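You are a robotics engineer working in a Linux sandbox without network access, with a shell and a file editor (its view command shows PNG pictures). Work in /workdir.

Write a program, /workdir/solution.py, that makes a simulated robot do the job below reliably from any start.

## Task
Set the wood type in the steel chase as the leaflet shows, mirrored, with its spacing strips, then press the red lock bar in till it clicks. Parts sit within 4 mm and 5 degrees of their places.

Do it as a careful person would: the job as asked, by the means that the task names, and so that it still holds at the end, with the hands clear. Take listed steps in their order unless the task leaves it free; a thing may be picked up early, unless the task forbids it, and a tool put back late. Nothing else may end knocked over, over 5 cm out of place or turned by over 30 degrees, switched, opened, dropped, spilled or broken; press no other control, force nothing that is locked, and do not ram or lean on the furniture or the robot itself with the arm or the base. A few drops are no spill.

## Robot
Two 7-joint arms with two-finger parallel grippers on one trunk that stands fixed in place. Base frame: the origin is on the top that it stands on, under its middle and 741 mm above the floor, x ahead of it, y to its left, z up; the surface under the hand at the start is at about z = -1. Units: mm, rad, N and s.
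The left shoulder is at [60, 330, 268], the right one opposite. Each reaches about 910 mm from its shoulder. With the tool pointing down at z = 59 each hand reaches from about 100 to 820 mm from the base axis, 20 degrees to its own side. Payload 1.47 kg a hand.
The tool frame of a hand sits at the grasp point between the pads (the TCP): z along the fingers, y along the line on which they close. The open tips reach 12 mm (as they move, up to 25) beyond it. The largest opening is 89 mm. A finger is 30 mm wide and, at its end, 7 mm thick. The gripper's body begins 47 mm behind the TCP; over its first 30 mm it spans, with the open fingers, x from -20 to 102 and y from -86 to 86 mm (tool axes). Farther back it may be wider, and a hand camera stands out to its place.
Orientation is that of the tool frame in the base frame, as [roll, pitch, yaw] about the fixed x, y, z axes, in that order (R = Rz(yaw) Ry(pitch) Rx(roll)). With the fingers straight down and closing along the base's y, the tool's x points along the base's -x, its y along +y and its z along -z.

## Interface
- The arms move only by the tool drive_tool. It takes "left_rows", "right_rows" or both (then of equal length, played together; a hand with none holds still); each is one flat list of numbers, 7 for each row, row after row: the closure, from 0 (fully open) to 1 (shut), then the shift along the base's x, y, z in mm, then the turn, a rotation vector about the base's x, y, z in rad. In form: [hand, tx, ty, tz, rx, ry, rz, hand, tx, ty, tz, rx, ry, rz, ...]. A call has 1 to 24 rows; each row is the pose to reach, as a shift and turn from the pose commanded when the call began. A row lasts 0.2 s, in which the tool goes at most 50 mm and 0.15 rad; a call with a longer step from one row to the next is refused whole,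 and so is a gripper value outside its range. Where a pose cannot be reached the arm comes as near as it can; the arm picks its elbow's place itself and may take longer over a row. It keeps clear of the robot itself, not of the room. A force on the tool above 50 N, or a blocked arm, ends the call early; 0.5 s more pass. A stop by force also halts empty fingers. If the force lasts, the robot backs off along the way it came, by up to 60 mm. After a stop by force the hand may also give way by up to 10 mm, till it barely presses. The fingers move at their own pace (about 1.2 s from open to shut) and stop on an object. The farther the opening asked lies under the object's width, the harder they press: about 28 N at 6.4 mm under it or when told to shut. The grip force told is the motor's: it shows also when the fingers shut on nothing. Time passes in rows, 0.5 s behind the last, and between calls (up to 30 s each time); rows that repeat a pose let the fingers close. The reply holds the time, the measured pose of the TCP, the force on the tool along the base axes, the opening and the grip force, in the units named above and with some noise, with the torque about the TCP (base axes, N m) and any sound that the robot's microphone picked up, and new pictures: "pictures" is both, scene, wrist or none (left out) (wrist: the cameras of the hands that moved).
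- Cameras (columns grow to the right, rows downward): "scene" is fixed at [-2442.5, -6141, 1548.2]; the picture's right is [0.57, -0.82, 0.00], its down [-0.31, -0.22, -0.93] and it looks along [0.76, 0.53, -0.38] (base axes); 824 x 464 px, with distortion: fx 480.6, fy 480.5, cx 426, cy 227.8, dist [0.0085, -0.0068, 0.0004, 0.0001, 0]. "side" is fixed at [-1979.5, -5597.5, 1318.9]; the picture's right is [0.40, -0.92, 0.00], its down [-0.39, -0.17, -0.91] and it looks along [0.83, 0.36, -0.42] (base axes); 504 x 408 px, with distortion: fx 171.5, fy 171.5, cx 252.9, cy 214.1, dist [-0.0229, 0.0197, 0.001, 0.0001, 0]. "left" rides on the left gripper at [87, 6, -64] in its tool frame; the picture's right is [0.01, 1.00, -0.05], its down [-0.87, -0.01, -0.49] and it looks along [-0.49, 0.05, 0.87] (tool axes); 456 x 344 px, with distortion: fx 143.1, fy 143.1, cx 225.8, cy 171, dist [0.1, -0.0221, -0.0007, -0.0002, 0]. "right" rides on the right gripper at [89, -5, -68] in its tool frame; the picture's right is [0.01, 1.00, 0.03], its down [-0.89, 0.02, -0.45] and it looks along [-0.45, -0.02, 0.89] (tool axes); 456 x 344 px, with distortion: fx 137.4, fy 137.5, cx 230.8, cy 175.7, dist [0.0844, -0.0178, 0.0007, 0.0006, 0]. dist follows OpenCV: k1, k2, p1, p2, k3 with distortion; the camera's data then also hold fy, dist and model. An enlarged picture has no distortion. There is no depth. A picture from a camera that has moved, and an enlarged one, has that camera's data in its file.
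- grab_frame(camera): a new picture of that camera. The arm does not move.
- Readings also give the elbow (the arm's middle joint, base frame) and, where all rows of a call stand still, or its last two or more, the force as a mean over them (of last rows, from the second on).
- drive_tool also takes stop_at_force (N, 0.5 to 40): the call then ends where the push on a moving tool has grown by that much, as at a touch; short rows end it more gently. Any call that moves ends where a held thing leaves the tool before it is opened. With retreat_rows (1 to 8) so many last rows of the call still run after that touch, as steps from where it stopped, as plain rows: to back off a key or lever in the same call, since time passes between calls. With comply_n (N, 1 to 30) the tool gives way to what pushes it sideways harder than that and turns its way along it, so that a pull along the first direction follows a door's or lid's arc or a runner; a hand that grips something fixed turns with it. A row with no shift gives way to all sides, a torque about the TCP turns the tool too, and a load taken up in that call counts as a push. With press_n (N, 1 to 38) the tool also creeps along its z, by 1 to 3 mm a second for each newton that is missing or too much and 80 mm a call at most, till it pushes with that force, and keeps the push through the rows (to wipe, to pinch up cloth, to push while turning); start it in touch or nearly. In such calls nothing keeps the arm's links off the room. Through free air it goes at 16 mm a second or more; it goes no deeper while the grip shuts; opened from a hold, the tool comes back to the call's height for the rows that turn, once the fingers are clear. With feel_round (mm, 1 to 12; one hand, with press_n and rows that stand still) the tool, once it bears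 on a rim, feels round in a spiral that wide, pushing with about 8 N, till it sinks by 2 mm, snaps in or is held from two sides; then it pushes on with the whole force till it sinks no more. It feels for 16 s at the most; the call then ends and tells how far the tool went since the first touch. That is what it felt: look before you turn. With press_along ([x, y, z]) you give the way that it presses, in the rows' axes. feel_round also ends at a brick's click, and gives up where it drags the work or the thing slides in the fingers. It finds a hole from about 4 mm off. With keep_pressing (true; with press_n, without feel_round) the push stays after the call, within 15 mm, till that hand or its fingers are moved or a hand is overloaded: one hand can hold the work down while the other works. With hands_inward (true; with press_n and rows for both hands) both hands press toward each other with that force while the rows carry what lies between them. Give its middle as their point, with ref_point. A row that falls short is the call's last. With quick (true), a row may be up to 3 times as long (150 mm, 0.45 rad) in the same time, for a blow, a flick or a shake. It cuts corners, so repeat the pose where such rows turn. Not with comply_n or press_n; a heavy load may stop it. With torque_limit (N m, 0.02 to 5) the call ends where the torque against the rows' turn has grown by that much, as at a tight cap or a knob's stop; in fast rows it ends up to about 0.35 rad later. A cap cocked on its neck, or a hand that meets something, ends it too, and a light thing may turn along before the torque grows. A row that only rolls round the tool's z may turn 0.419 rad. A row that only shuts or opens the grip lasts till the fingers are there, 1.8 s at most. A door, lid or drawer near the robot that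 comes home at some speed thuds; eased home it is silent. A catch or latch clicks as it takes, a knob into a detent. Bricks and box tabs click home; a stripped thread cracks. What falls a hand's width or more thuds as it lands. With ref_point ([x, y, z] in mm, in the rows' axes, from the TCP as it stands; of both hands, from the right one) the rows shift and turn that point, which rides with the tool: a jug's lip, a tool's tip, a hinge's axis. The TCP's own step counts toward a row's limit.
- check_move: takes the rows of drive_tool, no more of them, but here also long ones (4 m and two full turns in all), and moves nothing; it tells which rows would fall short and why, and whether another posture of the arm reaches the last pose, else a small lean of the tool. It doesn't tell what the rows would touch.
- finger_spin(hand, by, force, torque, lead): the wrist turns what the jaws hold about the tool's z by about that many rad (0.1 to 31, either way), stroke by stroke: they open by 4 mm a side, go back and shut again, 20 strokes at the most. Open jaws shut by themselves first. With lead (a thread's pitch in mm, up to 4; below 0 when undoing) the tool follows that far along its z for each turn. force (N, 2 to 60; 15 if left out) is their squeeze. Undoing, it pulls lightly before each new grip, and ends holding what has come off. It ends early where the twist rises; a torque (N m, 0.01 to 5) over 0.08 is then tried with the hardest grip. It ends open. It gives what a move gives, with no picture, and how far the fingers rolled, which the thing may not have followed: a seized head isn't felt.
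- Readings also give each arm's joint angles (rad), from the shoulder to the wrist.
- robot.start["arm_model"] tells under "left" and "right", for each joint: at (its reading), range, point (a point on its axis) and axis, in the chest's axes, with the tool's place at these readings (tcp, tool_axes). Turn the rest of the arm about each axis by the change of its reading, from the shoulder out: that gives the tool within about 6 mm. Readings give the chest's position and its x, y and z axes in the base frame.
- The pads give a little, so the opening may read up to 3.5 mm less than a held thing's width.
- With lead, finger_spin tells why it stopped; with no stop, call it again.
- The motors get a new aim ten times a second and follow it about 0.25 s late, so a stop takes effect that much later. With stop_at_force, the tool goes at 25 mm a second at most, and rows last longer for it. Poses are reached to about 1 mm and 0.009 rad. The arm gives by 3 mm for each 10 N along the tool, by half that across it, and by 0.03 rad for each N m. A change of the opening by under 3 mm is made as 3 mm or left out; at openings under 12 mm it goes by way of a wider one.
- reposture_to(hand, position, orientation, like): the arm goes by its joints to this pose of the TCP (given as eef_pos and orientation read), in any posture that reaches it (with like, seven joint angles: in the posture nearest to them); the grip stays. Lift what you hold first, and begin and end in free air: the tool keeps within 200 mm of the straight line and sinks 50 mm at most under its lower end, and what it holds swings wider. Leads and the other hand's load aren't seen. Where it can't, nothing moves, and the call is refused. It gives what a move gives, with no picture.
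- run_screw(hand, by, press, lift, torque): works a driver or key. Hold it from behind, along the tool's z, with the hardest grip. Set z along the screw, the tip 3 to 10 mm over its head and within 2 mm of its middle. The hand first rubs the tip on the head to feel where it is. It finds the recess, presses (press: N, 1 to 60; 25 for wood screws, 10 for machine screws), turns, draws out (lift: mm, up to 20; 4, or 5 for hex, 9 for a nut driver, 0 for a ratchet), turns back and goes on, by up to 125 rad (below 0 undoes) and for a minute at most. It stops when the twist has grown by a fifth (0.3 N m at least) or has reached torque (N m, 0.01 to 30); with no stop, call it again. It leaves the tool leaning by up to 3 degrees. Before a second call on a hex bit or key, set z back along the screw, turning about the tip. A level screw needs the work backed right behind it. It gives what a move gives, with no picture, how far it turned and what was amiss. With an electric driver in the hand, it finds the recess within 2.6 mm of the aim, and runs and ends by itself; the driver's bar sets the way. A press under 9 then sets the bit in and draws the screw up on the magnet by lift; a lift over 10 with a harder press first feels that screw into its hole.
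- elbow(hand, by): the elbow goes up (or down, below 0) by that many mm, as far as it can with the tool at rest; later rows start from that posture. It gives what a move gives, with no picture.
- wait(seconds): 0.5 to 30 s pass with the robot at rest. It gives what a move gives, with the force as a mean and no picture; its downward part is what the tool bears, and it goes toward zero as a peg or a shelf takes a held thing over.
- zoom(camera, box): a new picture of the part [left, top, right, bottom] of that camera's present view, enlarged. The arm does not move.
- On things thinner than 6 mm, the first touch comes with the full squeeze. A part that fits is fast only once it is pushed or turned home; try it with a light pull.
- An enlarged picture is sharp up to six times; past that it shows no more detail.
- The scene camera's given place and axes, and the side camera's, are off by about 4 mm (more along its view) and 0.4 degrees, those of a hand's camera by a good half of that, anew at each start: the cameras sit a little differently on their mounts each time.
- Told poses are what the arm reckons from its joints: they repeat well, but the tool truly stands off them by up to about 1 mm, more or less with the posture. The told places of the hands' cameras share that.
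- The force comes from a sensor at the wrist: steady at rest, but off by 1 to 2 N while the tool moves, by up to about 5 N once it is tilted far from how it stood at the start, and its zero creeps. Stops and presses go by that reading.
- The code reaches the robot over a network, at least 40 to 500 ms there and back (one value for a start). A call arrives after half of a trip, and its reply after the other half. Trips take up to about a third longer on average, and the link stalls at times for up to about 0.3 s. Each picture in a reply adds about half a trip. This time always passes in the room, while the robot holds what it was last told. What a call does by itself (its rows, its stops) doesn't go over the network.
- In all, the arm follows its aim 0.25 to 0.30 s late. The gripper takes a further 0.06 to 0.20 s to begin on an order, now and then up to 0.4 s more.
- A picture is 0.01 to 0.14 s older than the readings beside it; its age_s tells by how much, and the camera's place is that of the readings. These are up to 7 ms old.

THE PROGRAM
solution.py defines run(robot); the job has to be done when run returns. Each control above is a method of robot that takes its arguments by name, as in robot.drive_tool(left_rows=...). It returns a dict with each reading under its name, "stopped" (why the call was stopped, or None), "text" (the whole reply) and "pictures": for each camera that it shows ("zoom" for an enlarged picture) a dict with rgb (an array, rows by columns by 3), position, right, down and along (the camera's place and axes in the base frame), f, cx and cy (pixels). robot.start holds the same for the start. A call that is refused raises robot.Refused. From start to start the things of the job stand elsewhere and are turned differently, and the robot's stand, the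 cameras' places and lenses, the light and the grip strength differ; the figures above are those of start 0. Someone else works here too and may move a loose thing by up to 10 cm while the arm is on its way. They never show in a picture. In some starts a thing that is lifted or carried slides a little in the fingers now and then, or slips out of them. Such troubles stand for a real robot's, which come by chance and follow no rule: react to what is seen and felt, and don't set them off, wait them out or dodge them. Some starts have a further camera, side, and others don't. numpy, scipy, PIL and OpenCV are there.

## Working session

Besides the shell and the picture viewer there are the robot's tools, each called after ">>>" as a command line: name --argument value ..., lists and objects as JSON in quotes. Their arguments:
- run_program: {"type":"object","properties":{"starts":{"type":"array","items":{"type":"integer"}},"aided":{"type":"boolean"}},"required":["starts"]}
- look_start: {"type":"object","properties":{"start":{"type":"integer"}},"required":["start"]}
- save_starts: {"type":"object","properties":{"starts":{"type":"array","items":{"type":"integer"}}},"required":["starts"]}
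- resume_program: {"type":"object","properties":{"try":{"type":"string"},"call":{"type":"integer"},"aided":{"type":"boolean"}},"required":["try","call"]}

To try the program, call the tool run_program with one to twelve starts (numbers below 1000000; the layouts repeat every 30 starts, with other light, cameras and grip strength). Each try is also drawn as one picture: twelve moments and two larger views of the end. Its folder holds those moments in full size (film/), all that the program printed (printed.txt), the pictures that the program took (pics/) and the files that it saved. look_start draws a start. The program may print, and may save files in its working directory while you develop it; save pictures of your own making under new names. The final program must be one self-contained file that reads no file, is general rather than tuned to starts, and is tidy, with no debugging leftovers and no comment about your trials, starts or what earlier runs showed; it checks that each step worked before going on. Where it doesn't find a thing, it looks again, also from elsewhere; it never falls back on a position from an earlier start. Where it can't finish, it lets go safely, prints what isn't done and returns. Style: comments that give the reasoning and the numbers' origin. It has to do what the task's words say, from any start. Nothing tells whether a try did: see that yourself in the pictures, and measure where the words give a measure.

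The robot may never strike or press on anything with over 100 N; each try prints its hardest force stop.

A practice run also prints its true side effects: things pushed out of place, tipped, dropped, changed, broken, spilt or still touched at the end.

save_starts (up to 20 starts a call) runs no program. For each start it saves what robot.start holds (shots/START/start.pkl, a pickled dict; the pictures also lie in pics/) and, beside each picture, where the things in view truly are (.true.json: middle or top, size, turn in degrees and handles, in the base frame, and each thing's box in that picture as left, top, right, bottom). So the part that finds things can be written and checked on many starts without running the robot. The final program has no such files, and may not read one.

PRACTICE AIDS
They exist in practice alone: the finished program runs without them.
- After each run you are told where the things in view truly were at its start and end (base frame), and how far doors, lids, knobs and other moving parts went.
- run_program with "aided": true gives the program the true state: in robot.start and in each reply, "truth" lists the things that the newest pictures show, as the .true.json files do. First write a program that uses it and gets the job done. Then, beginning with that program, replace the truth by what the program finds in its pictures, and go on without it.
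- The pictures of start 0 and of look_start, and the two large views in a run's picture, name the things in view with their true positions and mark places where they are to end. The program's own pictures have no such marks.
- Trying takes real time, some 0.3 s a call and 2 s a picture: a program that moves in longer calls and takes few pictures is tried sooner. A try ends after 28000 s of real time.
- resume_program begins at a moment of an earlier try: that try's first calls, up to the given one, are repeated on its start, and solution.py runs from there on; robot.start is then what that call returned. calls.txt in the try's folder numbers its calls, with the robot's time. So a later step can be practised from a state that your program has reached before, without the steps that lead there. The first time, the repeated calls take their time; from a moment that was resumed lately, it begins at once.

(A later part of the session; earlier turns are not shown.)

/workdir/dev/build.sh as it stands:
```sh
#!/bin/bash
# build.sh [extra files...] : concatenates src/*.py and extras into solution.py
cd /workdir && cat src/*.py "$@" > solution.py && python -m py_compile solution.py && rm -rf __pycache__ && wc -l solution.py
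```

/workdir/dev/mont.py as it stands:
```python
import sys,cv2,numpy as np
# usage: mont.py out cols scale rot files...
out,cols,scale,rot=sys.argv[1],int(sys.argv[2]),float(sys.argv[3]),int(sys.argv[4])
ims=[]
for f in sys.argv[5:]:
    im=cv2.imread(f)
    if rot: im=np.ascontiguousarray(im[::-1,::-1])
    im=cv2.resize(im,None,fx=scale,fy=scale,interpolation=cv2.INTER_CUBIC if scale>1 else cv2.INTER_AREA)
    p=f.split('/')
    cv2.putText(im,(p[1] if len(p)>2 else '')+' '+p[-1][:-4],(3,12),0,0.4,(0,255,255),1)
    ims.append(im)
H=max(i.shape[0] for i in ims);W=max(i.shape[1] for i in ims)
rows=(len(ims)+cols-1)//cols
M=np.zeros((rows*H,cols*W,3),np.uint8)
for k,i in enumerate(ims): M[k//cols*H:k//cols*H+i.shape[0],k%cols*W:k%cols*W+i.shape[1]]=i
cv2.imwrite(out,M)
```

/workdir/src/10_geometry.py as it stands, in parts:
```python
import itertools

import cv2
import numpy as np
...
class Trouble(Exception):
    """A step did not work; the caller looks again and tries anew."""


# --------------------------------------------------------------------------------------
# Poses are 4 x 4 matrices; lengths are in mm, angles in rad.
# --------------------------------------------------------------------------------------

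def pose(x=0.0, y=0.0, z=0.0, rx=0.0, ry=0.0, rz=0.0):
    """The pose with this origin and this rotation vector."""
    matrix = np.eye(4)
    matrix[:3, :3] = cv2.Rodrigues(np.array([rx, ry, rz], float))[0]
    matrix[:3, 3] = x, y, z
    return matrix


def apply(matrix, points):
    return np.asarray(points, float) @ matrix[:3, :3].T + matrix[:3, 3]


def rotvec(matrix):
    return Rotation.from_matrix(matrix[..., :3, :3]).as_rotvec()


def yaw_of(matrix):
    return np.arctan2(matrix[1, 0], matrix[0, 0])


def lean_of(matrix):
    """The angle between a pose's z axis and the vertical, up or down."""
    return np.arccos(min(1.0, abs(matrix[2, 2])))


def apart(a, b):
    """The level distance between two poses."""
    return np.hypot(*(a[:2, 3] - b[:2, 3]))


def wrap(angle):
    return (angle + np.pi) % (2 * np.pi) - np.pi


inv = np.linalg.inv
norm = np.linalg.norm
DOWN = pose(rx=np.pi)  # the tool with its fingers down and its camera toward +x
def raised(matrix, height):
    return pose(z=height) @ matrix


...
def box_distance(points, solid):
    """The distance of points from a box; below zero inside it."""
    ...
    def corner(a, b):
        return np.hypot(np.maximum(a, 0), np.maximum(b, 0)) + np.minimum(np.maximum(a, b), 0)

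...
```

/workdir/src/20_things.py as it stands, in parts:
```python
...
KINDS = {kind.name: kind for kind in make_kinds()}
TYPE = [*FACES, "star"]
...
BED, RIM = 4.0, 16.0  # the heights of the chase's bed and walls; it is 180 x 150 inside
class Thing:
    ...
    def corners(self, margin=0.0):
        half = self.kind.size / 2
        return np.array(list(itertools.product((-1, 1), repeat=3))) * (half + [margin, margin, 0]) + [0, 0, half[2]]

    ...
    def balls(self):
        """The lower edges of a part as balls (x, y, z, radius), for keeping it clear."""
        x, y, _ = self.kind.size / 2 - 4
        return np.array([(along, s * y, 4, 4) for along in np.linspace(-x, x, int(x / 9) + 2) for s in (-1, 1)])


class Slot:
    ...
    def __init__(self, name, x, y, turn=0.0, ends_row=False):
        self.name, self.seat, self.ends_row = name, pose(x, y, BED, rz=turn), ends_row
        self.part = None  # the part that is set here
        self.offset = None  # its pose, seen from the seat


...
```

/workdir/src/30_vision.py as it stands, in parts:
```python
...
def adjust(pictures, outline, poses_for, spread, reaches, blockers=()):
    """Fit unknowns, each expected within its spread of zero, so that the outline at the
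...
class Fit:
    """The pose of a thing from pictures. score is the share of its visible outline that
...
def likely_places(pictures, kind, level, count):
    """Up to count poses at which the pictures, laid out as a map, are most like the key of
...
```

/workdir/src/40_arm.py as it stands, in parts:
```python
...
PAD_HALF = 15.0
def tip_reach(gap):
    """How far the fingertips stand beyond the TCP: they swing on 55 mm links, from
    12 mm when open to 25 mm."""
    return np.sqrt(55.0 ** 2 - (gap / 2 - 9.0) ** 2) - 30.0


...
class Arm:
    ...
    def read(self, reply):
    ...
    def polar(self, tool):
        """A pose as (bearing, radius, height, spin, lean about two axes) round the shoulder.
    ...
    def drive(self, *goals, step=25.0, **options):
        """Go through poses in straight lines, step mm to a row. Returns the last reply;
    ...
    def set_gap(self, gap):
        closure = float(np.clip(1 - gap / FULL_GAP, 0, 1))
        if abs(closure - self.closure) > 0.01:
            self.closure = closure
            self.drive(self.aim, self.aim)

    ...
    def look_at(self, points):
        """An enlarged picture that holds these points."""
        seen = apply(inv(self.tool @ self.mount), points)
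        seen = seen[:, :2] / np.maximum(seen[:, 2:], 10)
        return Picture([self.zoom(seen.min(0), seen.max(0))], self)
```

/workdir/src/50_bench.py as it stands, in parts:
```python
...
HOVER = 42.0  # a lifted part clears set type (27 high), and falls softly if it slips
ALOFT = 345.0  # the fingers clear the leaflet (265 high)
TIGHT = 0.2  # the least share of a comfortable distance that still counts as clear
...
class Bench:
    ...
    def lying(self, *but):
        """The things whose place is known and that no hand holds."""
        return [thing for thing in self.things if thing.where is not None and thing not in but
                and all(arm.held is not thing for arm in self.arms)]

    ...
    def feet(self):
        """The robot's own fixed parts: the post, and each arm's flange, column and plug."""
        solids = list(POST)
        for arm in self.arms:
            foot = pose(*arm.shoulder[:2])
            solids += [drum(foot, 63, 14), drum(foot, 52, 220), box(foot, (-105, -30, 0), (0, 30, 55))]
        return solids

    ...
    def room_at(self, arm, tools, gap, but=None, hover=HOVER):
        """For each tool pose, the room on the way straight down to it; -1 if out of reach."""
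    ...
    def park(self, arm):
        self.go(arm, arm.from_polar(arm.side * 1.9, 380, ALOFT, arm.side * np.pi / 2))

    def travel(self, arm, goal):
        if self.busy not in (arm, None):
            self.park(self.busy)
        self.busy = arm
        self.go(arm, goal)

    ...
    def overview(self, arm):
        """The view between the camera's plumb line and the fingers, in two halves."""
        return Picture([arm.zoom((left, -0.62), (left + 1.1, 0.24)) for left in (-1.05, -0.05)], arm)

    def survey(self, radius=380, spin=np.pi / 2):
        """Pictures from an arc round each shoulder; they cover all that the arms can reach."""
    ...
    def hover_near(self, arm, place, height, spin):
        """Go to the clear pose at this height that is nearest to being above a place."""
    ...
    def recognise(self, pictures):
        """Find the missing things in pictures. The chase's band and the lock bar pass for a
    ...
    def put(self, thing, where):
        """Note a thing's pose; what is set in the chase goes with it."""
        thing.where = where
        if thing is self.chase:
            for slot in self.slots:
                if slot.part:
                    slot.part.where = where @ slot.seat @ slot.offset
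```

```bash
cd /workdir && cat >> src/50_bench.py <<'EOF'

    def search(self, thing, near):
        """Look for a lost thing from above a place, then all over the table. Whatever else
        is plainly no longer where it lay is looked for as well."""
        def from_above(spin):
            self.hover_near(self.busy, near, 220, spin)
            return [self.overview(self.busy)]

        spin = self.busy.polar(self.busy.aim)[3]
        looks = [partial(from_above, other) for other in sorted((-2.1, 0, 2.1), key=lambda s: abs(s - spin))]
        for look in [*looks, self.survey, partial(self.survey, 300, -np.pi / 2)]:
            try:
                pictures = look()
            except Trouble:
                continue
            for other in self.lying(self.chase, *(slot.part for slot in self.slots if slot.offset is not None)):
                fits = [Fit([picture], other.kind.outline, other.where, blockers=self.blockers(other))
                        for picture in pictures]
                if other.kind.size[2] < 40 and max(f.seen for f in fits) > 0.8 and max(f.score for f in fits) < 0.3:
                    other.where = None
            self.recognise(pictures)
            if thing.where is not None:
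                return
        raise GiveUp(f"the {thing.name} is nowhere to be seen")

    def blockers(self, thing):
        """What may hide a thing's outline; the chase's walls may hide its own band."""
        solids = self.feet() + self.solids(thing is not self.chase and thing)
        for arm in self.arms:
            if arm.held not in (None, thing):
                arm.held.where = arm.tool @ arm.hold
                solids += arm.held.solids()
        return solids

    def sight(self, arm, thing):
        """Measure a thing from close by and return the picture. If it isn't there, it is
        searched for, and the step has to begin again."""
        kind, last = thing.kind, thing.where
        points = kind.outline.top
        picture = arm.look_at(apply(last, np.vstack([points + 14 * kind.outline.outward, kind.outline.foot])))
        guesses = [last] + [guess for guess in likely_places([picture], kind, last[2, 3], 3) if apart(guess, last) < 15]
        fit = max((Fit([picture], kind.outline, guess, (5, 5, 1, 0.003, 0.003, 0.1), (5, 3, 1.5, 1),
                       self.blockers(thing)) for guess in guesses), key=lambda fit: fit.worth)
        if fit.score < 0.7 or fit.seen < 0.25:
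            thing.where = None
            self.search(thing, last)
            raise Trouble(f"the {thing.name} was {apart(thing.where, last):.0f} mm from where it was expected")
        self.put(thing, fit.where)
        return picture

    def sight_held(self, arm):
        """Measure how a part sits in the fingers. It can slide and swivel between the pads,
        but hardly across them."""
        part = arm.held
        picture = arm.look_at(apply(arm.tool @ arm.hold, part.corners(10)))
        fit = Fit([picture], part.kind.outline, arm.tool @ arm.hold, (4, 4, 3, 0.01, 0.1, 0.02), (5, 3, 1.5, 1))
        if fit.score < 0.65:
            raise Trouble(f"the {part.name} isn't seen in the fingers")
        arm.hold = inv(arm.tool) @ fit.where

    def calibrate(self, arm):
        """A camera sits a few mm off its told place. Feel the height of the chase's bed, and
        find the error of the mount with which views from all round agree about the chase."""
        pictures, places = [], []
        for spin, height in ((2.3, 150), (0.8, 70), (-0.8, 150), (-2.3, 70)):
            self.hover_near(arm, self.chase.where @ pose(y=-35), height, arm.side * spin)
            pictures.append(self.sight(arm, self.chase))
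            places.append(self.chase.where)

        tools = [self.chase.where @ pose(x, y, BED + 20 + tip_reach(0), rz=turn) @ DOWN
                 for x in (0, -55, 55) for y in (0, -40, 40) for turn in np.arange(4) * np.pi / 2]
        tool = tools[np.argmax(self.room_at(arm, tools, 0))]
        arm.set_gap(0)
        self.travel(arm, raised(tool, HOVER))
        pictures.append(self.sight(arm, self.chase))
        arm.drive(tool)
        unloaded = arm.force[2]
        touched = arm.drive(raised(tool, -36), step=1.6, stop_at_force=3)["stopped"]
        arm.read(self.robot.wait(seconds=0.5))
        table = arm.tool[2, 3] - tip_reach(0) - BED
        arm.drive(raised(tool, HOVER))

        guess = pose(*self.chase.where[:2, 3], table, rz=yaw_of(self.chase.where))

        def chase_as_told(x):
            return [picture.camera @ inv(picture.camera @ pose(*x[6:])) @ guess @ pose(*x[:6]) for picture in pictures]

        spread = (5, 5, 0.01, 0, 0, 0.05, 2.5, 2.5, 4, 0.004, 0.004, 0.004)
        x, edges = adjust(pictures, self.chase.kind.outline, chase_as_told, spread, (10, 6, 4, 3, 2))
        misses = [np.median(np.abs(e.misses(where))) for e, where in zip(edges, chase_as_told(x))]
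        if not touched or not max(misses) < 1.2:
            raise Trouble(f"the {arm.name} camera's views of the chase don't agree")
        arm.table, arm.mount_error = table, arm.mount_error @ pose(*x[6:])
        self.put(self.chase, guess @ pose(*x[:6]))
EOF
cat > src/60_job.py <<'EOF'


# --------------------------------------------------------------------------------------
# The job
# --------------------------------------------------------------------------------------

class Grip:
    """A way to take a part: the tool's pose in the part's frame, and the width gripped.
    tips is the middle between the fingertips, at the height of their lowest corner."""

    def __init__(self, tips, width, turn, tilt=0.0):
        self.width, self.gap, self.tilt = width, width + 13, tilt
        self.tool = (raised(pose(*tips, rz=turn), PAD_HALF * abs(np.sin(tilt)))
                     @ pose(ry=tilt) @ DOWN @ pose(z=-tip_reach(width - 2)))


def setting_grips(kind):
    """The grips with which a part can go into the chase."""
    if kind.name in TYPE:  # above the strips, and not past the side that meets the last letter
        tips, width = (max(0, PAD_HALF + 1.5 - kind.size[0] / 2), 0, 13.5), 42
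    elif kind.name == "lock bar":  # so high on its handle that the fingers' backs clear the type
        tips, width = (0, -4, 15), 10
    else:
        tips, width = (0, 0, 3), 20
    return [Grip(tips, width, turn) for turn in (0, np.pi)]


def fetching_grips(kind):
    """Deep and leaning grips, to bring a part out from where no upright hand can take it."""
    length, depth, _ = kind.size
    if kind.name in TYPE:
        places = [((0, 0, 6), (depth, length)[quarter % 2], quarter * np.pi / 2) for quarter in range(4)]
    else:
        places = [((x, 0, 3), depth, turn) for x in (0, -35, 35) for turn in (0, np.pi)]
    return [Grip(*place, tilt) for place in places for tilt in np.arange(-7, 6) * 0.15]


class Job(Bench):
    def holder(self):
        return next((arm for arm in self.arms if arm.held), None)

    def room_at_slot(self, arm, slot, tool):
        """The room for the hand over a slot, with the tool at this pose on the part. It is
        judged a little higher, since the fingers are meant to come close to the type."""
        return self.room_at(arm, [raised(self.chase.where @ way @ tool, 16) for way in (self.way_in(slot)[-1], slot.seat)],
                            50, hover=HOVER - 16).min()

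    def room_for_setting(self, slot, places):
        """(arm, grip, room for each of the places) for taking a part from there to its slot."""
        return [(arm, grip, np.minimum(self.room_at(arm, [place @ grip.tool for place in places], grip.gap),
                                       self.room_at_slot(arm, slot, grip.tool)))
                for arm in self.arms for grip in setting_grips(slot.part.kind)]

    def choose_grip(self, slot):
        """An arm and a grip that can also set the part, or else ones that can fetch it."""
        part = slot.part
        options = [(apart(part.where, pose(*arm.shoulder)) / 2000 + 0.2 * (arm is not self.busy) - room[0], arm, grip)
                   for arm, grip, room in self.room_for_setting(slot, [part.where]) if room[0] > TIGHT]
        grips = fetching_grips(part.kind)
        for arm in self.arms:
            rooms = self.room_at(arm, [part.where @ grip.tool for grip in grips], max(grip.gap for grip in grips))
            options += [(2 + abs(grip.tilt) + abs(apply(grip.tool, (0, 0, 24))[0]) / 120 - room, arm, grip)
                        for grip, room in zip(grips, rooms) if room > TIGHT]
        if not options:
            raise GiveUp(f"no hand can get at the {part.name}")

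        def cost(option):
            tool = part.where @ option[2].tool
            return option[0] + 1.5 * sum(arm is option[1] and np.allclose(tool / [1, 1, 1, 60], tried / [1, 1, 1, 60], atol=0.1)
                                         for arm, tried in slot.tried)

        _, arm, grip = min(options, key=cost)
        slot.tried.append((arm, part.where @ grip.tool))
        return arm, grip

    def pick(self, slot):
        part = slot.part
        arm, grip = self.choose_grip(slot)
        if grip.gap < arm.gap:
            arm.set_gap(grip.gap)
        self.travel(arm, raised(part.where @ grip.tool, HOVER))
        arm.set_gap(grip.gap)
        self.sight(arm, part)
        tool = part.where @ grip.tool
        if self.room_at(arm, [tool], grip.gap)[0] < TIGHT / 2:
            raise Trouble(f"there is no room for this grip on the {part.name}")
        if arm.drive(raised(tool, HOVER - 8), tool, step=5, stop_at_force=6)["stopped"]:
            arm.drive(raised(tool, HOVER))
            raise Trouble(f"the fingers met something on the way down to the {part.name}")
        arm.set_gap(grip.width - 8)  # the full squeeze
        if abs(arm.gap - grip.width + 1) > 3.5:
            self.let_go(arm, grip.gap)
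            raise Trouble(f"the fingers missed the {part.name}")
        arm.held, arm.hold = part, inv(grip.tool)
        arm.drive(raised(tool, HOVER), step=12)
        self.sight_held(arm)

    def let_go(self, arm, gap):
        if arm.held:
            arm.held.where = arm.tool @ arm.hold
        arm.held = None
        arm.set_gap(gap)
        arm.drive(raised(arm.aim, HOVER), step=12)

    def free_places(self, part):
        """Poses for a part on the bare table, the handiest first. Only what lies between
        other things is sure to be table."""
        known = [thing.where[:2, 3] for thing in self.lying()] + [arm.shoulder[:2] for arm in self.arms]
        hull = cv2.convexHull(np.float32(known))
        places = [pose(x, y, self.busy.table, rz=turn * np.pi / 4)
                  for x in range(100, 600, 25) for y in range(-600, 601, 25) for turn in range(8)
                  if cv2.pointPolygonTest(hull, (x, y), True) > 20]
        points = np.array([apply(place, part.balls()[:, :3]) for place in places])
        free = np.min([box_distance(points, solid).min(1) for solid in self.solids() + self.feet()], 0) - 4
        costs = [apart(place, self.busy.aim) + apart(place, self.chase.where) / 2 - 8 * min(space, 40)
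                 for place, space in zip(places, free)]
        return [places[i] for i in np.argsort(costs) if free[i] > 12]

    def set_aside(self, arm, slot):
        """Lay the held part where a hand can take it with a grip for setting it."""
        places = self.free_places(arm.held)
        for some in (places[i:i + 60] for i in range(0, len(places), 60)):
            rooms = np.minimum(self.room_at(arm, [raised(place, 2) @ inv(arm.hold) for place in some], arm.gap + 12),
                               np.max([room for *_, room in self.room_for_setting(slot, some)], 0))
            if rooms.max() > TIGHT:
                place = some[np.argmax(np.minimum(rooms, 0.55))]
                break
        else:
            raise GiveUp(f"there is no free place from which the {slot.name} can be set")
        self.travel(arm, raised(place, HOVER) @ inv(arm.hold))
        self.sight_held(arm)
        tool = place @ inv(arm.hold)
        arm.drive(raised(tool, HOVER - 8), raised(tool, 0.5), step=4, stop_at_force=5)
        if arm.tool[2, 3] > tool[2, 3] + 8:
            arm.drive(raised(tool, HOVER))
            self.search(self.chase, place)
            raise Trouble(f"something lay where the {slot.name} was to be laid down")
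        self.let_go(arm, arm.gap + 12)

    def way_in(self, slot):
        """The poses, in the chase's frame, through which a part goes in. The play is no more
        than the arm's scatter, so a part comes down clear of its neighbours and then slides
        up to them; where it fills a gap, it finds one side first."""
        def at(x, y, z):
            return pose(x, y, z) @ slot.seat

        over = RIM - BED + 2
        if slot.name in TYPE and not slot.ends_row:
            return [at(3, -3, 27), at(3, -3, 1), at(-0.6, 0.6, 1)]
        if slot.name in TYPE:
            return [at(4, -3, 27), at(4, -3, over), at(-0.8, -3, over), at(0.9, -3, over), at(0.9, -3, 1), at(0.9, 0.6, 1)]
        if slot.name == "lock bar":
            return [at(0, -4, 27), at(0, -4, over), at(0, 0.8, over), at(0, -0.9, over), at(0, -0.9, 2)]
        # A strip goes in with room for a finger beside it, and with one end dipped.
        length = KINDS[slot.name].size[0]
        play, beside = (1, at(20, 0, 0)) if slot.name == "green strip" else (2, at(0, -20, 0))

        def dipped(clear, z, slope):
            return beside @ pose(clear - (length + play) / 2, 0, z, ry=-slope) @ pose(length / 2)

        return [dipped(4, 24, 0.06), dipped(4, 8, 0.06), dipped(-0.8, 8, 0.06), dipped(-0.8, 8, 0),
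                dipped(play / 2, 8, 0), dipped(play / 2, 0.5, 0)]

    def can_set(self, arm, slot):
        """Whether the part sits in the fingers so that they fit into the chase with it."""
        tool = inv(arm.hold)
        tips = apply(tool, [(x, 0, tip_reach(arm.gap)) for x in (-PAD_HALF, PAD_HALF)])
        fits = lean_of(tool) < 0.12 and abs(tool[1, 1]) > 0.9
        if slot.name in TYPE:
            fits &= tips[:, 2].min() > 11 and tips[:, 0].min() > -slot.part.kind.size[0] / 2 - 1
        elif slot.name == "lock bar":
            fits &= tips[:, 2].min() > 12
        return fits and self.room_at_slot(arm, slot, tool) > TIGHT / 2

    def set_in(self, arm, slot):
        way = self.way_in(slot)
        above = raised(way[0], HOVER - way[0][2, 3])
        self.travel(arm, self.chase.where @ above @ inv(arm.hold))
        self.sight(arm, self.chase)
        self.sight_held(arm)
        if not self.can_set(arm, slot):
            raise Trouble(f"the {slot.name} slid in the fingers")
        tools = [self.chase.where @ at @ inv(arm.hold) for at in way]
        arm.drive(*tools, step=3, stop_at_force=14)
        if arm.tool[2, 3] > tools[-1][2, 3] + 5:
            arm.drive(raised(arm.aim, HOVER - 12))
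            raise Trouble(f"the {slot.name} caught on something")
        self.let_go(arm, arm.gap + 9)
        self.sight(arm, self.chase)
        self.sight(arm, slot.part)

    def misfit(self, slot):
        """How a part lies off its seat: its shift along the chase's axes, its turn and its lean."""
        seen = inv(self.chase.where) @ slot.part.where
        folds = 2 * np.pi / slot.part.kind.period
        return *(seen - slot.seat)[:3, 3], wrap((yaw_of(seen) - yaw_of(slot.seat)) * folds) / folds, lean_of(seen)

    def poke(self, tips):
        """Bring shut fingers above a pose of their tips in the chase's frame, either way
        round, and look at the chase. Returns the arm, and its tool's pose in that frame."""
        tools = [tips @ pose(z=tip_reach(0), rz=turn) @ DOWN for turn in (0, np.pi)]
        _, arm, tool = max(((room + 0.3 * (arm is self.busy) - 0.05 * norm(rotvec(inv(arm.aim) @ self.chase.where @ tool)), arm, tool)
                            for arm in self.arms for tool, room in
                            zip(tools, self.room_at(arm, [self.chase.where @ raised(tool, 16) for tool in tools], 0))),
                           key=lambda option: option[0])
        arm.set_gap(0)
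        self.travel(arm, self.chase.where @ raised(tool, HOVER))
        self.sight(arm, self.chase)
        return arm, tool

    def push_home(self, slot):
        """Push a part that lies on the bed to the left or to the top, whichever is farther."""
        x, y, *_ = self.misfit(slot)
        axis, way = (0, np.array([-1, 0, 0])) if x > -y else (1, np.array([0, 1, 0]))
        lies = inv(self.chase.where) @ slot.part.where
        back, home = (min(apply(where, slot.part.corners()) @ way) for where in (lies, slot.seat))
        tips = pose(*lies[:2, 3], RIM + 2.5 if slot.name in TYPE else BED + 6, rz=(np.pi / 2, 0)[axis])
        tips[axis, 3] = (back - 11) * way[axis]
        arm, tool = self.poke(tips)

        def along(length, height=0):
            return self.chase.where @ pose(*way * length + [0, 0, height]) @ tool

        blocked = arm.drive(along(0, HOVER - 8), along(0), step=5, stop_at_force=6)["stopped"]
        if not blocked:
            length = home - back + 4
            if not arm.drive(along(length - 2), step=3, stop_at_force=6)["stopped"]:
                arm.drive(along(length + 4), step=0.5, stop_at_force=6)
            arm.drive(along(length - 4), step=5)
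        arm.drive(raised(arm.aim, HOVER + 10))
        self.sight(arm, self.chase)
        self.sight(arm, slot.part)

    def advance(self, slot):
        """Do the next thing that a slot needs. True once its part is seated."""
        arm, part = self.holder(), slot.part
        if arm:
            (self.set_in if self.can_set(arm, slot) else self.set_aside)(arm, slot)
        elif part.where is None:
            self.search(part, self.busy.aim)
        else:
            x, y, z, turn, lean = self.misfit(slot)
            if max(abs(x), abs(y)) > 28 or abs(z) > 3 or abs(turn) > 0.2 or lean > 0.04:
                if slot.name == "lock bar" and max(abs(x), abs(y)) < 4:
                    return True
                self.pick(slot)
            elif slot.name != "lock bar" and (x > 2.2 or y < -2.2 or abs(turn) > 0.06):
                self.push_home(slot)
            else:
                slot.offset = inv(self.chase.where @ slot.seat) @ part.where
        return slot.offset is not None

    def lock(self):
        slot = self.slots[-1]
        arm, tool = self.poke(slot.seat @ pose(0, -5, 21))
        arm.drive(self.chase.where @ raised(tool, -2), step=2, stop_at_force=3)
        reply = arm.drive(*[arm.aim] * 15, press_n=38)
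        arm.drive(self.chase.where @ raised(tool, HOVER))
        self.sight(arm, slot.part)

    def insist(self, step, tries):
        """Repeat a step till it doesn't return False or run into trouble."""
        for _ in range(tries):
            try:
                if step() is not False:
                    return
            except Trouble as trouble:
                print(f"Trying again: {trouble}.")
        raise GiveUp("a step failed too often")

    def work(self):
        for arm in self.arms:
            arm.drive(raised(arm.aim, max(ALOFT - arm.aim[2, 3], 0)), step=45)
        for arm in sorted(self.arms, key=lambda arm: -arm.side * arm.aim[1, 3]):
            self.park(arm)
        self.recognise(self.survey())
        for arm in self.arms[::-1]:
            self.insist(partial(self.calibrate, arm), 4)
        for slot in self.slots:
            taken = [other.part for other in self.slots]
            slot.part = min((part for part in self.parts if part.name == slot.name and part not in taken),
                            key=lambda part: np.inf if part.where is None else apart(part.where, self.chase.where))
            self.insist(partial(self.advance, slot), 14)
        self.insist(self.lock, 4)
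        self.park(self.busy)


def run(robot):
    Job(robot).work()
EOF
python - <<'EOF'
p='/workdir/src/10_geometry.py'; s=open(p).read()
s=s.replace("import itertools\n","import itertools\nfrom functools import partial\n").replace('''tries anew."""
''','''tries anew."""


class GiveUp(Exception):
    """The job cannot be finished."""
''')
open(p,'w').write(s)
p='/workdir/src/20_things.py'; s=open(p).read()
s=s.replace('''        self.part = None  # the part that is set here
        self.offset = None  # its pose, seen from the seat
''','''        self.part = None  # the part that is meant for it
        self.offset = None  # its pose, seen from the seat, once it is set
        self.tried = []  # the arms and tool poses with which it was to be taken
''')
open(p,'w').write(s)
p='/workdir/src/50_bench.py'; s=open(p).read()
s=s.replace("                if slot.part:\n","                if slot.offset is not None:\n")
open(p,'w').write(s)
EOF
cat > dev/spy.py <<'EOF'


# ---------------- development wrapper: logs every call and fit, never feeds truth to the job
import pickle, time, traceback, sys
np.set_printoptions(suppress=True, precision=2, linewidth=220)
LOGF = open('log.txt', 'w'); TRUTH = {}; STATE = dict(n=0, t=0, job=None, depth=0); KEEP = []
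def log(*a):
    print(f"[{STATE['n']:3d} {STATE['t']:5.0f}]" + ' ' * STATE['depth'], *a, file=LOGF, flush=True)
def kname(t):
    n = t['name']
    if 'letter' in n: return n[-1].upper()
    for k, v in (('star', 'star'), ('green', 'green strip'), ('brown', 'brown strip'), ('lock', 'lock bar'), ('chase', 'chase'), ('leaflet', 'leaflet'), ('tin', 'tin'), ('proof', 'proof pad')):
        if k in n: return v
def six(m): return f"{m[:3, 3]} {np.round(rotvec(m) * 1000)}"
class Spy:
    def __init__(s, r): s.r = r; s.start = r.start; s.Refused = r.Refused
    def __getattr__(s, n):
        def f(**k):
            STATE['n'] += 1
            try: rep = getattr(s.r, n)(**k)
            except s.r.Refused as e:
                log('  REFUSED', n, np.array(k.get('position', [])), e); raise
            STATE['t'] = rep.get('t', STATE['t'])
            if rep.get('truth') and n == 'zoom': TRUTH['now'] = rep['truth']
            if n != 'zoom':
                h = k.get('hand') or ('left' if 'left_rows' in k else 'right' if 'right_rows' in k else STATE['job'].busy.name)
                extra = {a: b for a, b in rep.items() if not a.startswith(('left_', 'right_', 'chest')) and a not in ('t', 'text', 'pictures', 'truth') and b}
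                log('  .', n[:5], h[0], len(k.get(h + '_rows', [])) // 7, np.array(rep[h + '_eef_pos']), 'F', np.array(rep[h + '_ft_force']), 'gap', rep[h + '_finger_gap'], extra or '')
            return rep
        return f
def wrap_method(cls, name, after=None):
    old = getattr(cls, name)
    def new(self, *a, **k):
        if not after: log(name, *[getattr(x, 'name', '') for x in a]); STATE['depth'] += 1
        t0 = time.process_time()
        try: r = old(self, *a, **k)
        except (Trouble, GiveUp) as e:
            log('TROUBLE', name, e); raise
        finally:
            if not after: STATE['depth'] -= 1
        if after: after(self, r, *a)
        return r
    setattr(cls, name, new)
FITS = []
_fit = Fit.__init__
def _fit_new(self, *a, **k): _fit(self, *a, **k); FITS.append(self); del FITS[:-60]
Fit.__init__ = _fit_new
def vs_truth(name, where):
    L = [t for t in TRUTH.get('now', []) if kname(t) == name]
    if not L: return ''
    c = apply(where, [0, 0, KINDS[name].size[2] / 2]); t = min(L, key=lambda t: norm(c - t['centre'])); f = 2 * np.pi / KINDS[name].period
    return f"err {c - t['centre']} {np.degrees(wrap((yaw_of(where) - np.radians(t['yaw']) - np.pi / 2 * (name == 'green strip')) * f) / f):.1f}deg tilt {t['tilt']}"
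def fit_text(where):
    f = min(FITS, key=lambda f: np.abs(f.where - where).max()); return f"score {f.score:.2f} weak {f.weakest:.2f} seen {f.seen:.2f}"
def after_sight(self, r, arm, thing, *a):
    slot = next((s for s in self.slots if s.part is thing), None)
    log('sight', arm.name[0], thing.name, six(thing.where), fit_text(thing.where), vs_truth(thing.name, thing.where),
        'MISFIT ' + str(np.array(self.misfit(slot)) * [1, 1, 1, 57.3, 57.3]) if slot and apart(thing.where, self.chase.where) < 110 else '')
def after_held(self, r, arm):
    log('held', arm.held.name, 'tips', apply(inv(arm.hold), [0, 0, tip_reach(arm.gap)]), 'axis', inv(arm.hold)[:2, 2] * 1000, f'yaw {inv(arm.hold)[1, 0] * 1000:.0f}', fit_text(arm.tool @ arm.hold), vs_truth(arm.held.name, arm.tool @ arm.hold))
wrap_method(Bench, 'sight', after_sight); wrap_method(Bench, 'sight_held', after_held)
wrap_method(Bench, 'calibrate', lambda s, r, arm: log('CAL', arm.name, 'table', round(arm.table, 2), six(arm.mount_error)))
wrap_method(Bench, 'recognise', lambda s, r, *a: log('recognised; missing', [t.name for t in s.things if t.where is None]))
wrap_method(Job, 'choose_grip', lambda s, r, *a: log('grip', r[0].name, 'tilt', round(r[1].tilt, 2), 'width', r[1].width, r[1].tool[:3, 3]))
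wrap_method(Arm, 'drive', lambda s, r, *a: log('      off aim', six(inv(s.aim) @ s.tool)))
for n in ('search', 'survey', 'park'): wrap_method(Bench, n)
for n in ('pick', 'set_in', 'set_aside', 'push_home', 'lock'): wrap_method(Job, n)
_init = Job.__init__
def _init_new(self, robot): STATE['job'] = self; _init(self, robot)
Job.__init__ = _init_new
_run = run
def run(robot):
    t0 = time.time()
    try: _run(Spy(robot))
    except Exception: log(traceback.format_exc()); print('CRASH', traceback.format_exc()[-300:])
    log('real', round(time.time() - t0), 'cpu', round(time.process_time()))
    print('set', sum(s.offset is not None for s in STATE['job'].slots), 'real', round(time.time() - t0), 'cpu', round(time.process_time()))
EOF
dev/build.sh dev/spy.py
```

```text
1324 solution.py
```

>>> run_program --starts '[3]' --aided true

```text
start 3: the program ran to its end; ended at 71 s after 53 calls; force stops 0; side effects: none; picture: runs/012_start3/film.png
truly, at the start (base frame, mm): steel chase middle [241.0, -45.0, -1.0], turned 171.0 degrees; green spacing strip middle [269.0, 427.0, -3.0], turned 130.0 degrees; brown spacing strip middle [538.0, 267.0, -3.0], turned -99.0 degrees; brown spacing strip middle [393.0, -245.0, -3.0], turned -86.0 degrees; wood letter c middle [430.0, 314.0, 2.0], turned -31.0 degrees; wood letter u middle [134.0, -164.0, 2.0], turned 157.0 degrees; wood letter r middle [278.0, 237.0, 2.0], turned 20.0 degrees; wood letter r middle [419.0, 229.0, 2.0], turned 37.0 degrees; wood letter y middle [404.0, 71.0, 2.0], turned -91.0 degrees; wood letter w middle [463.0, -142.0, 2.0], turned -36.0 degrees; wood letter e middle [312.0, -516.0, 2.0], turned 50.0 degrees; wood letter e middle [266.0, -380.0, 2.0], turned 15.0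 degrees; wood letter k middle [165.0, 165.0, 2.0], turned -140.0 degrees; star block middle [286.0, 172.0, 2.0], turned -120.0 degrees; leaflet middle [638.0, -159.0, 123.0], turned -99.0 degrees; wood letter t middle [324.0, -296.0, 2.0], turned -101.0 degrees
truly, at the end (base frame, mm): steel chase middle [241.0, -45.0, -1.0], turned 171.0 degrees; green spacing strip middle [269.0, 427.0, -3.0], turned 130.0 degrees; brown spacing strip middle [538.0, 267.0, -3.0], turned -99.0 degrees; brown spacing strip middle [393.0, -245.0, -3.0], turned -86.0 degrees; wood letter c middle [430.0, 314.0, 2.0], turned -31.0 degrees; wood letter u middle [134.0, -164.0, 2.0], turned 157.0 degrees; wood letter r middle [278.0, 237.0, 2.0], turned 20.0 degrees; wood letter r middle [419.0, 229.0, 2.0], turned 37.0 degrees; wood letter y middle [404.0, 71.0, 2.0], turned -91.0 degrees; wood letter w middle [463.0, -142.0, 2.0], turned -36.0 degrees; wood letter e middle [312.0, -516.0, 2.0], turned 50.0 degrees; wood letter e middle [266.0, -380.0, 2.0], turned 15.0 degrees; wood letter k middle [165.0, 165.0, 2.0], turned -140.0 degrees; star block middle [286.0, 172.0, 2.0], turned -120.0 degrees; lock bar middle [80.0, -463.0, 1.0], turned 173.0 degrees; wood letter a middle [263.0, -238.0, 2.0], turned -73.0 degrees
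CRASH  line 930, in calibrate
    self.hover_near(arm, self.chase.where @ pose(y=-35), height, arm.side * spin)
                         ~~~~~~~~~~~~~~~~~^~~~~~~~~~~~~
ValueError: matmul: Input operand 0 does not have enough dimensions (has 0, gufunc core with signature (n?,k),(k,m?)->(n?,m?) requires 1)

set 0 real 98 cpu 42
```

```bash
cd /workdir && grep -v 'off aim' runs/012_start3/log.txt | head -40 | cut -c1-150 | tail -16; python dev/mont.py view/a.png 6 0.6 0 runs/012_start3/pics/*zoom.png; cat runs/012_start3/pics/010_zoom.json | head -c 600; ls runs/012_start3/pics | head -20
```

```text
[ 39    57]    . repos r 0 [ 295.5 -628.4  345.3] F [-0.3 -0.1  0. ] gap 88.8 {'head pan, tilt': [-0.091, 1.058]}
[ 42    60]    . repos r 0 [ 409.8 -478.4  345. ] F [0.4 0.  0.3] gap 88.8 {'head pan, tilt': [-0.091, 1.058]}
[ 45    64]    . repos r 0 [ 437.8 -292.7  344.9] F [-0.1  0.2  0.1] gap 88.8 {'head pan, tilt': [-0.091, 1.058]}
[ 48    66]    . repos r 0 [ 373.3 -116.   344.9] F [-0.1 -0.3 -0.2] gap 88.8 {'head pan, tilt': [-0.091, 1.058]}
[ 51    70]    . repos r 0 [233.6   8.5 344.7] F [-0.2 -0.2  0.4] gap 88.8 {'head pan, tilt': [-0.091, 1.058]}
[ 53    70] recognised; missing ['chase', 'lock bar']
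[ 53    70] Traceback (most recent call last):
  File "solution.py", line 1321, in run
    try: _run(Spy(robot))
         ~~~~^^^^^^^^^^^^
  File "solution.py", line 1247, in run
    Job(robot).work()
    ~~~~~~~~~~~~~~~^^
  File "solution.py", line 1236, in work
    self.insist(partial(self.calibrate, arm), 4)
    ~~~~~~~~~~~^^^^^^^^^^^^^^^^^^^^^^^^^^^^^^^^^
000_left.json
000_left.png
000_right.json
000_right.png
000_scene.json
000_scene.png
000_side.json
000_side.png
013_zoom.json
013_zoom.png
014_zoom.json
014_zoom.png
017_zoom.json
017_zoom.png
018_zoom.json
018_zoom.png
020_zoom.json
020_zoom.png
021_zoom.json
021_zoom.pngcat: runs/012_start3/pics/010_zoom.json: No such file or directory
```

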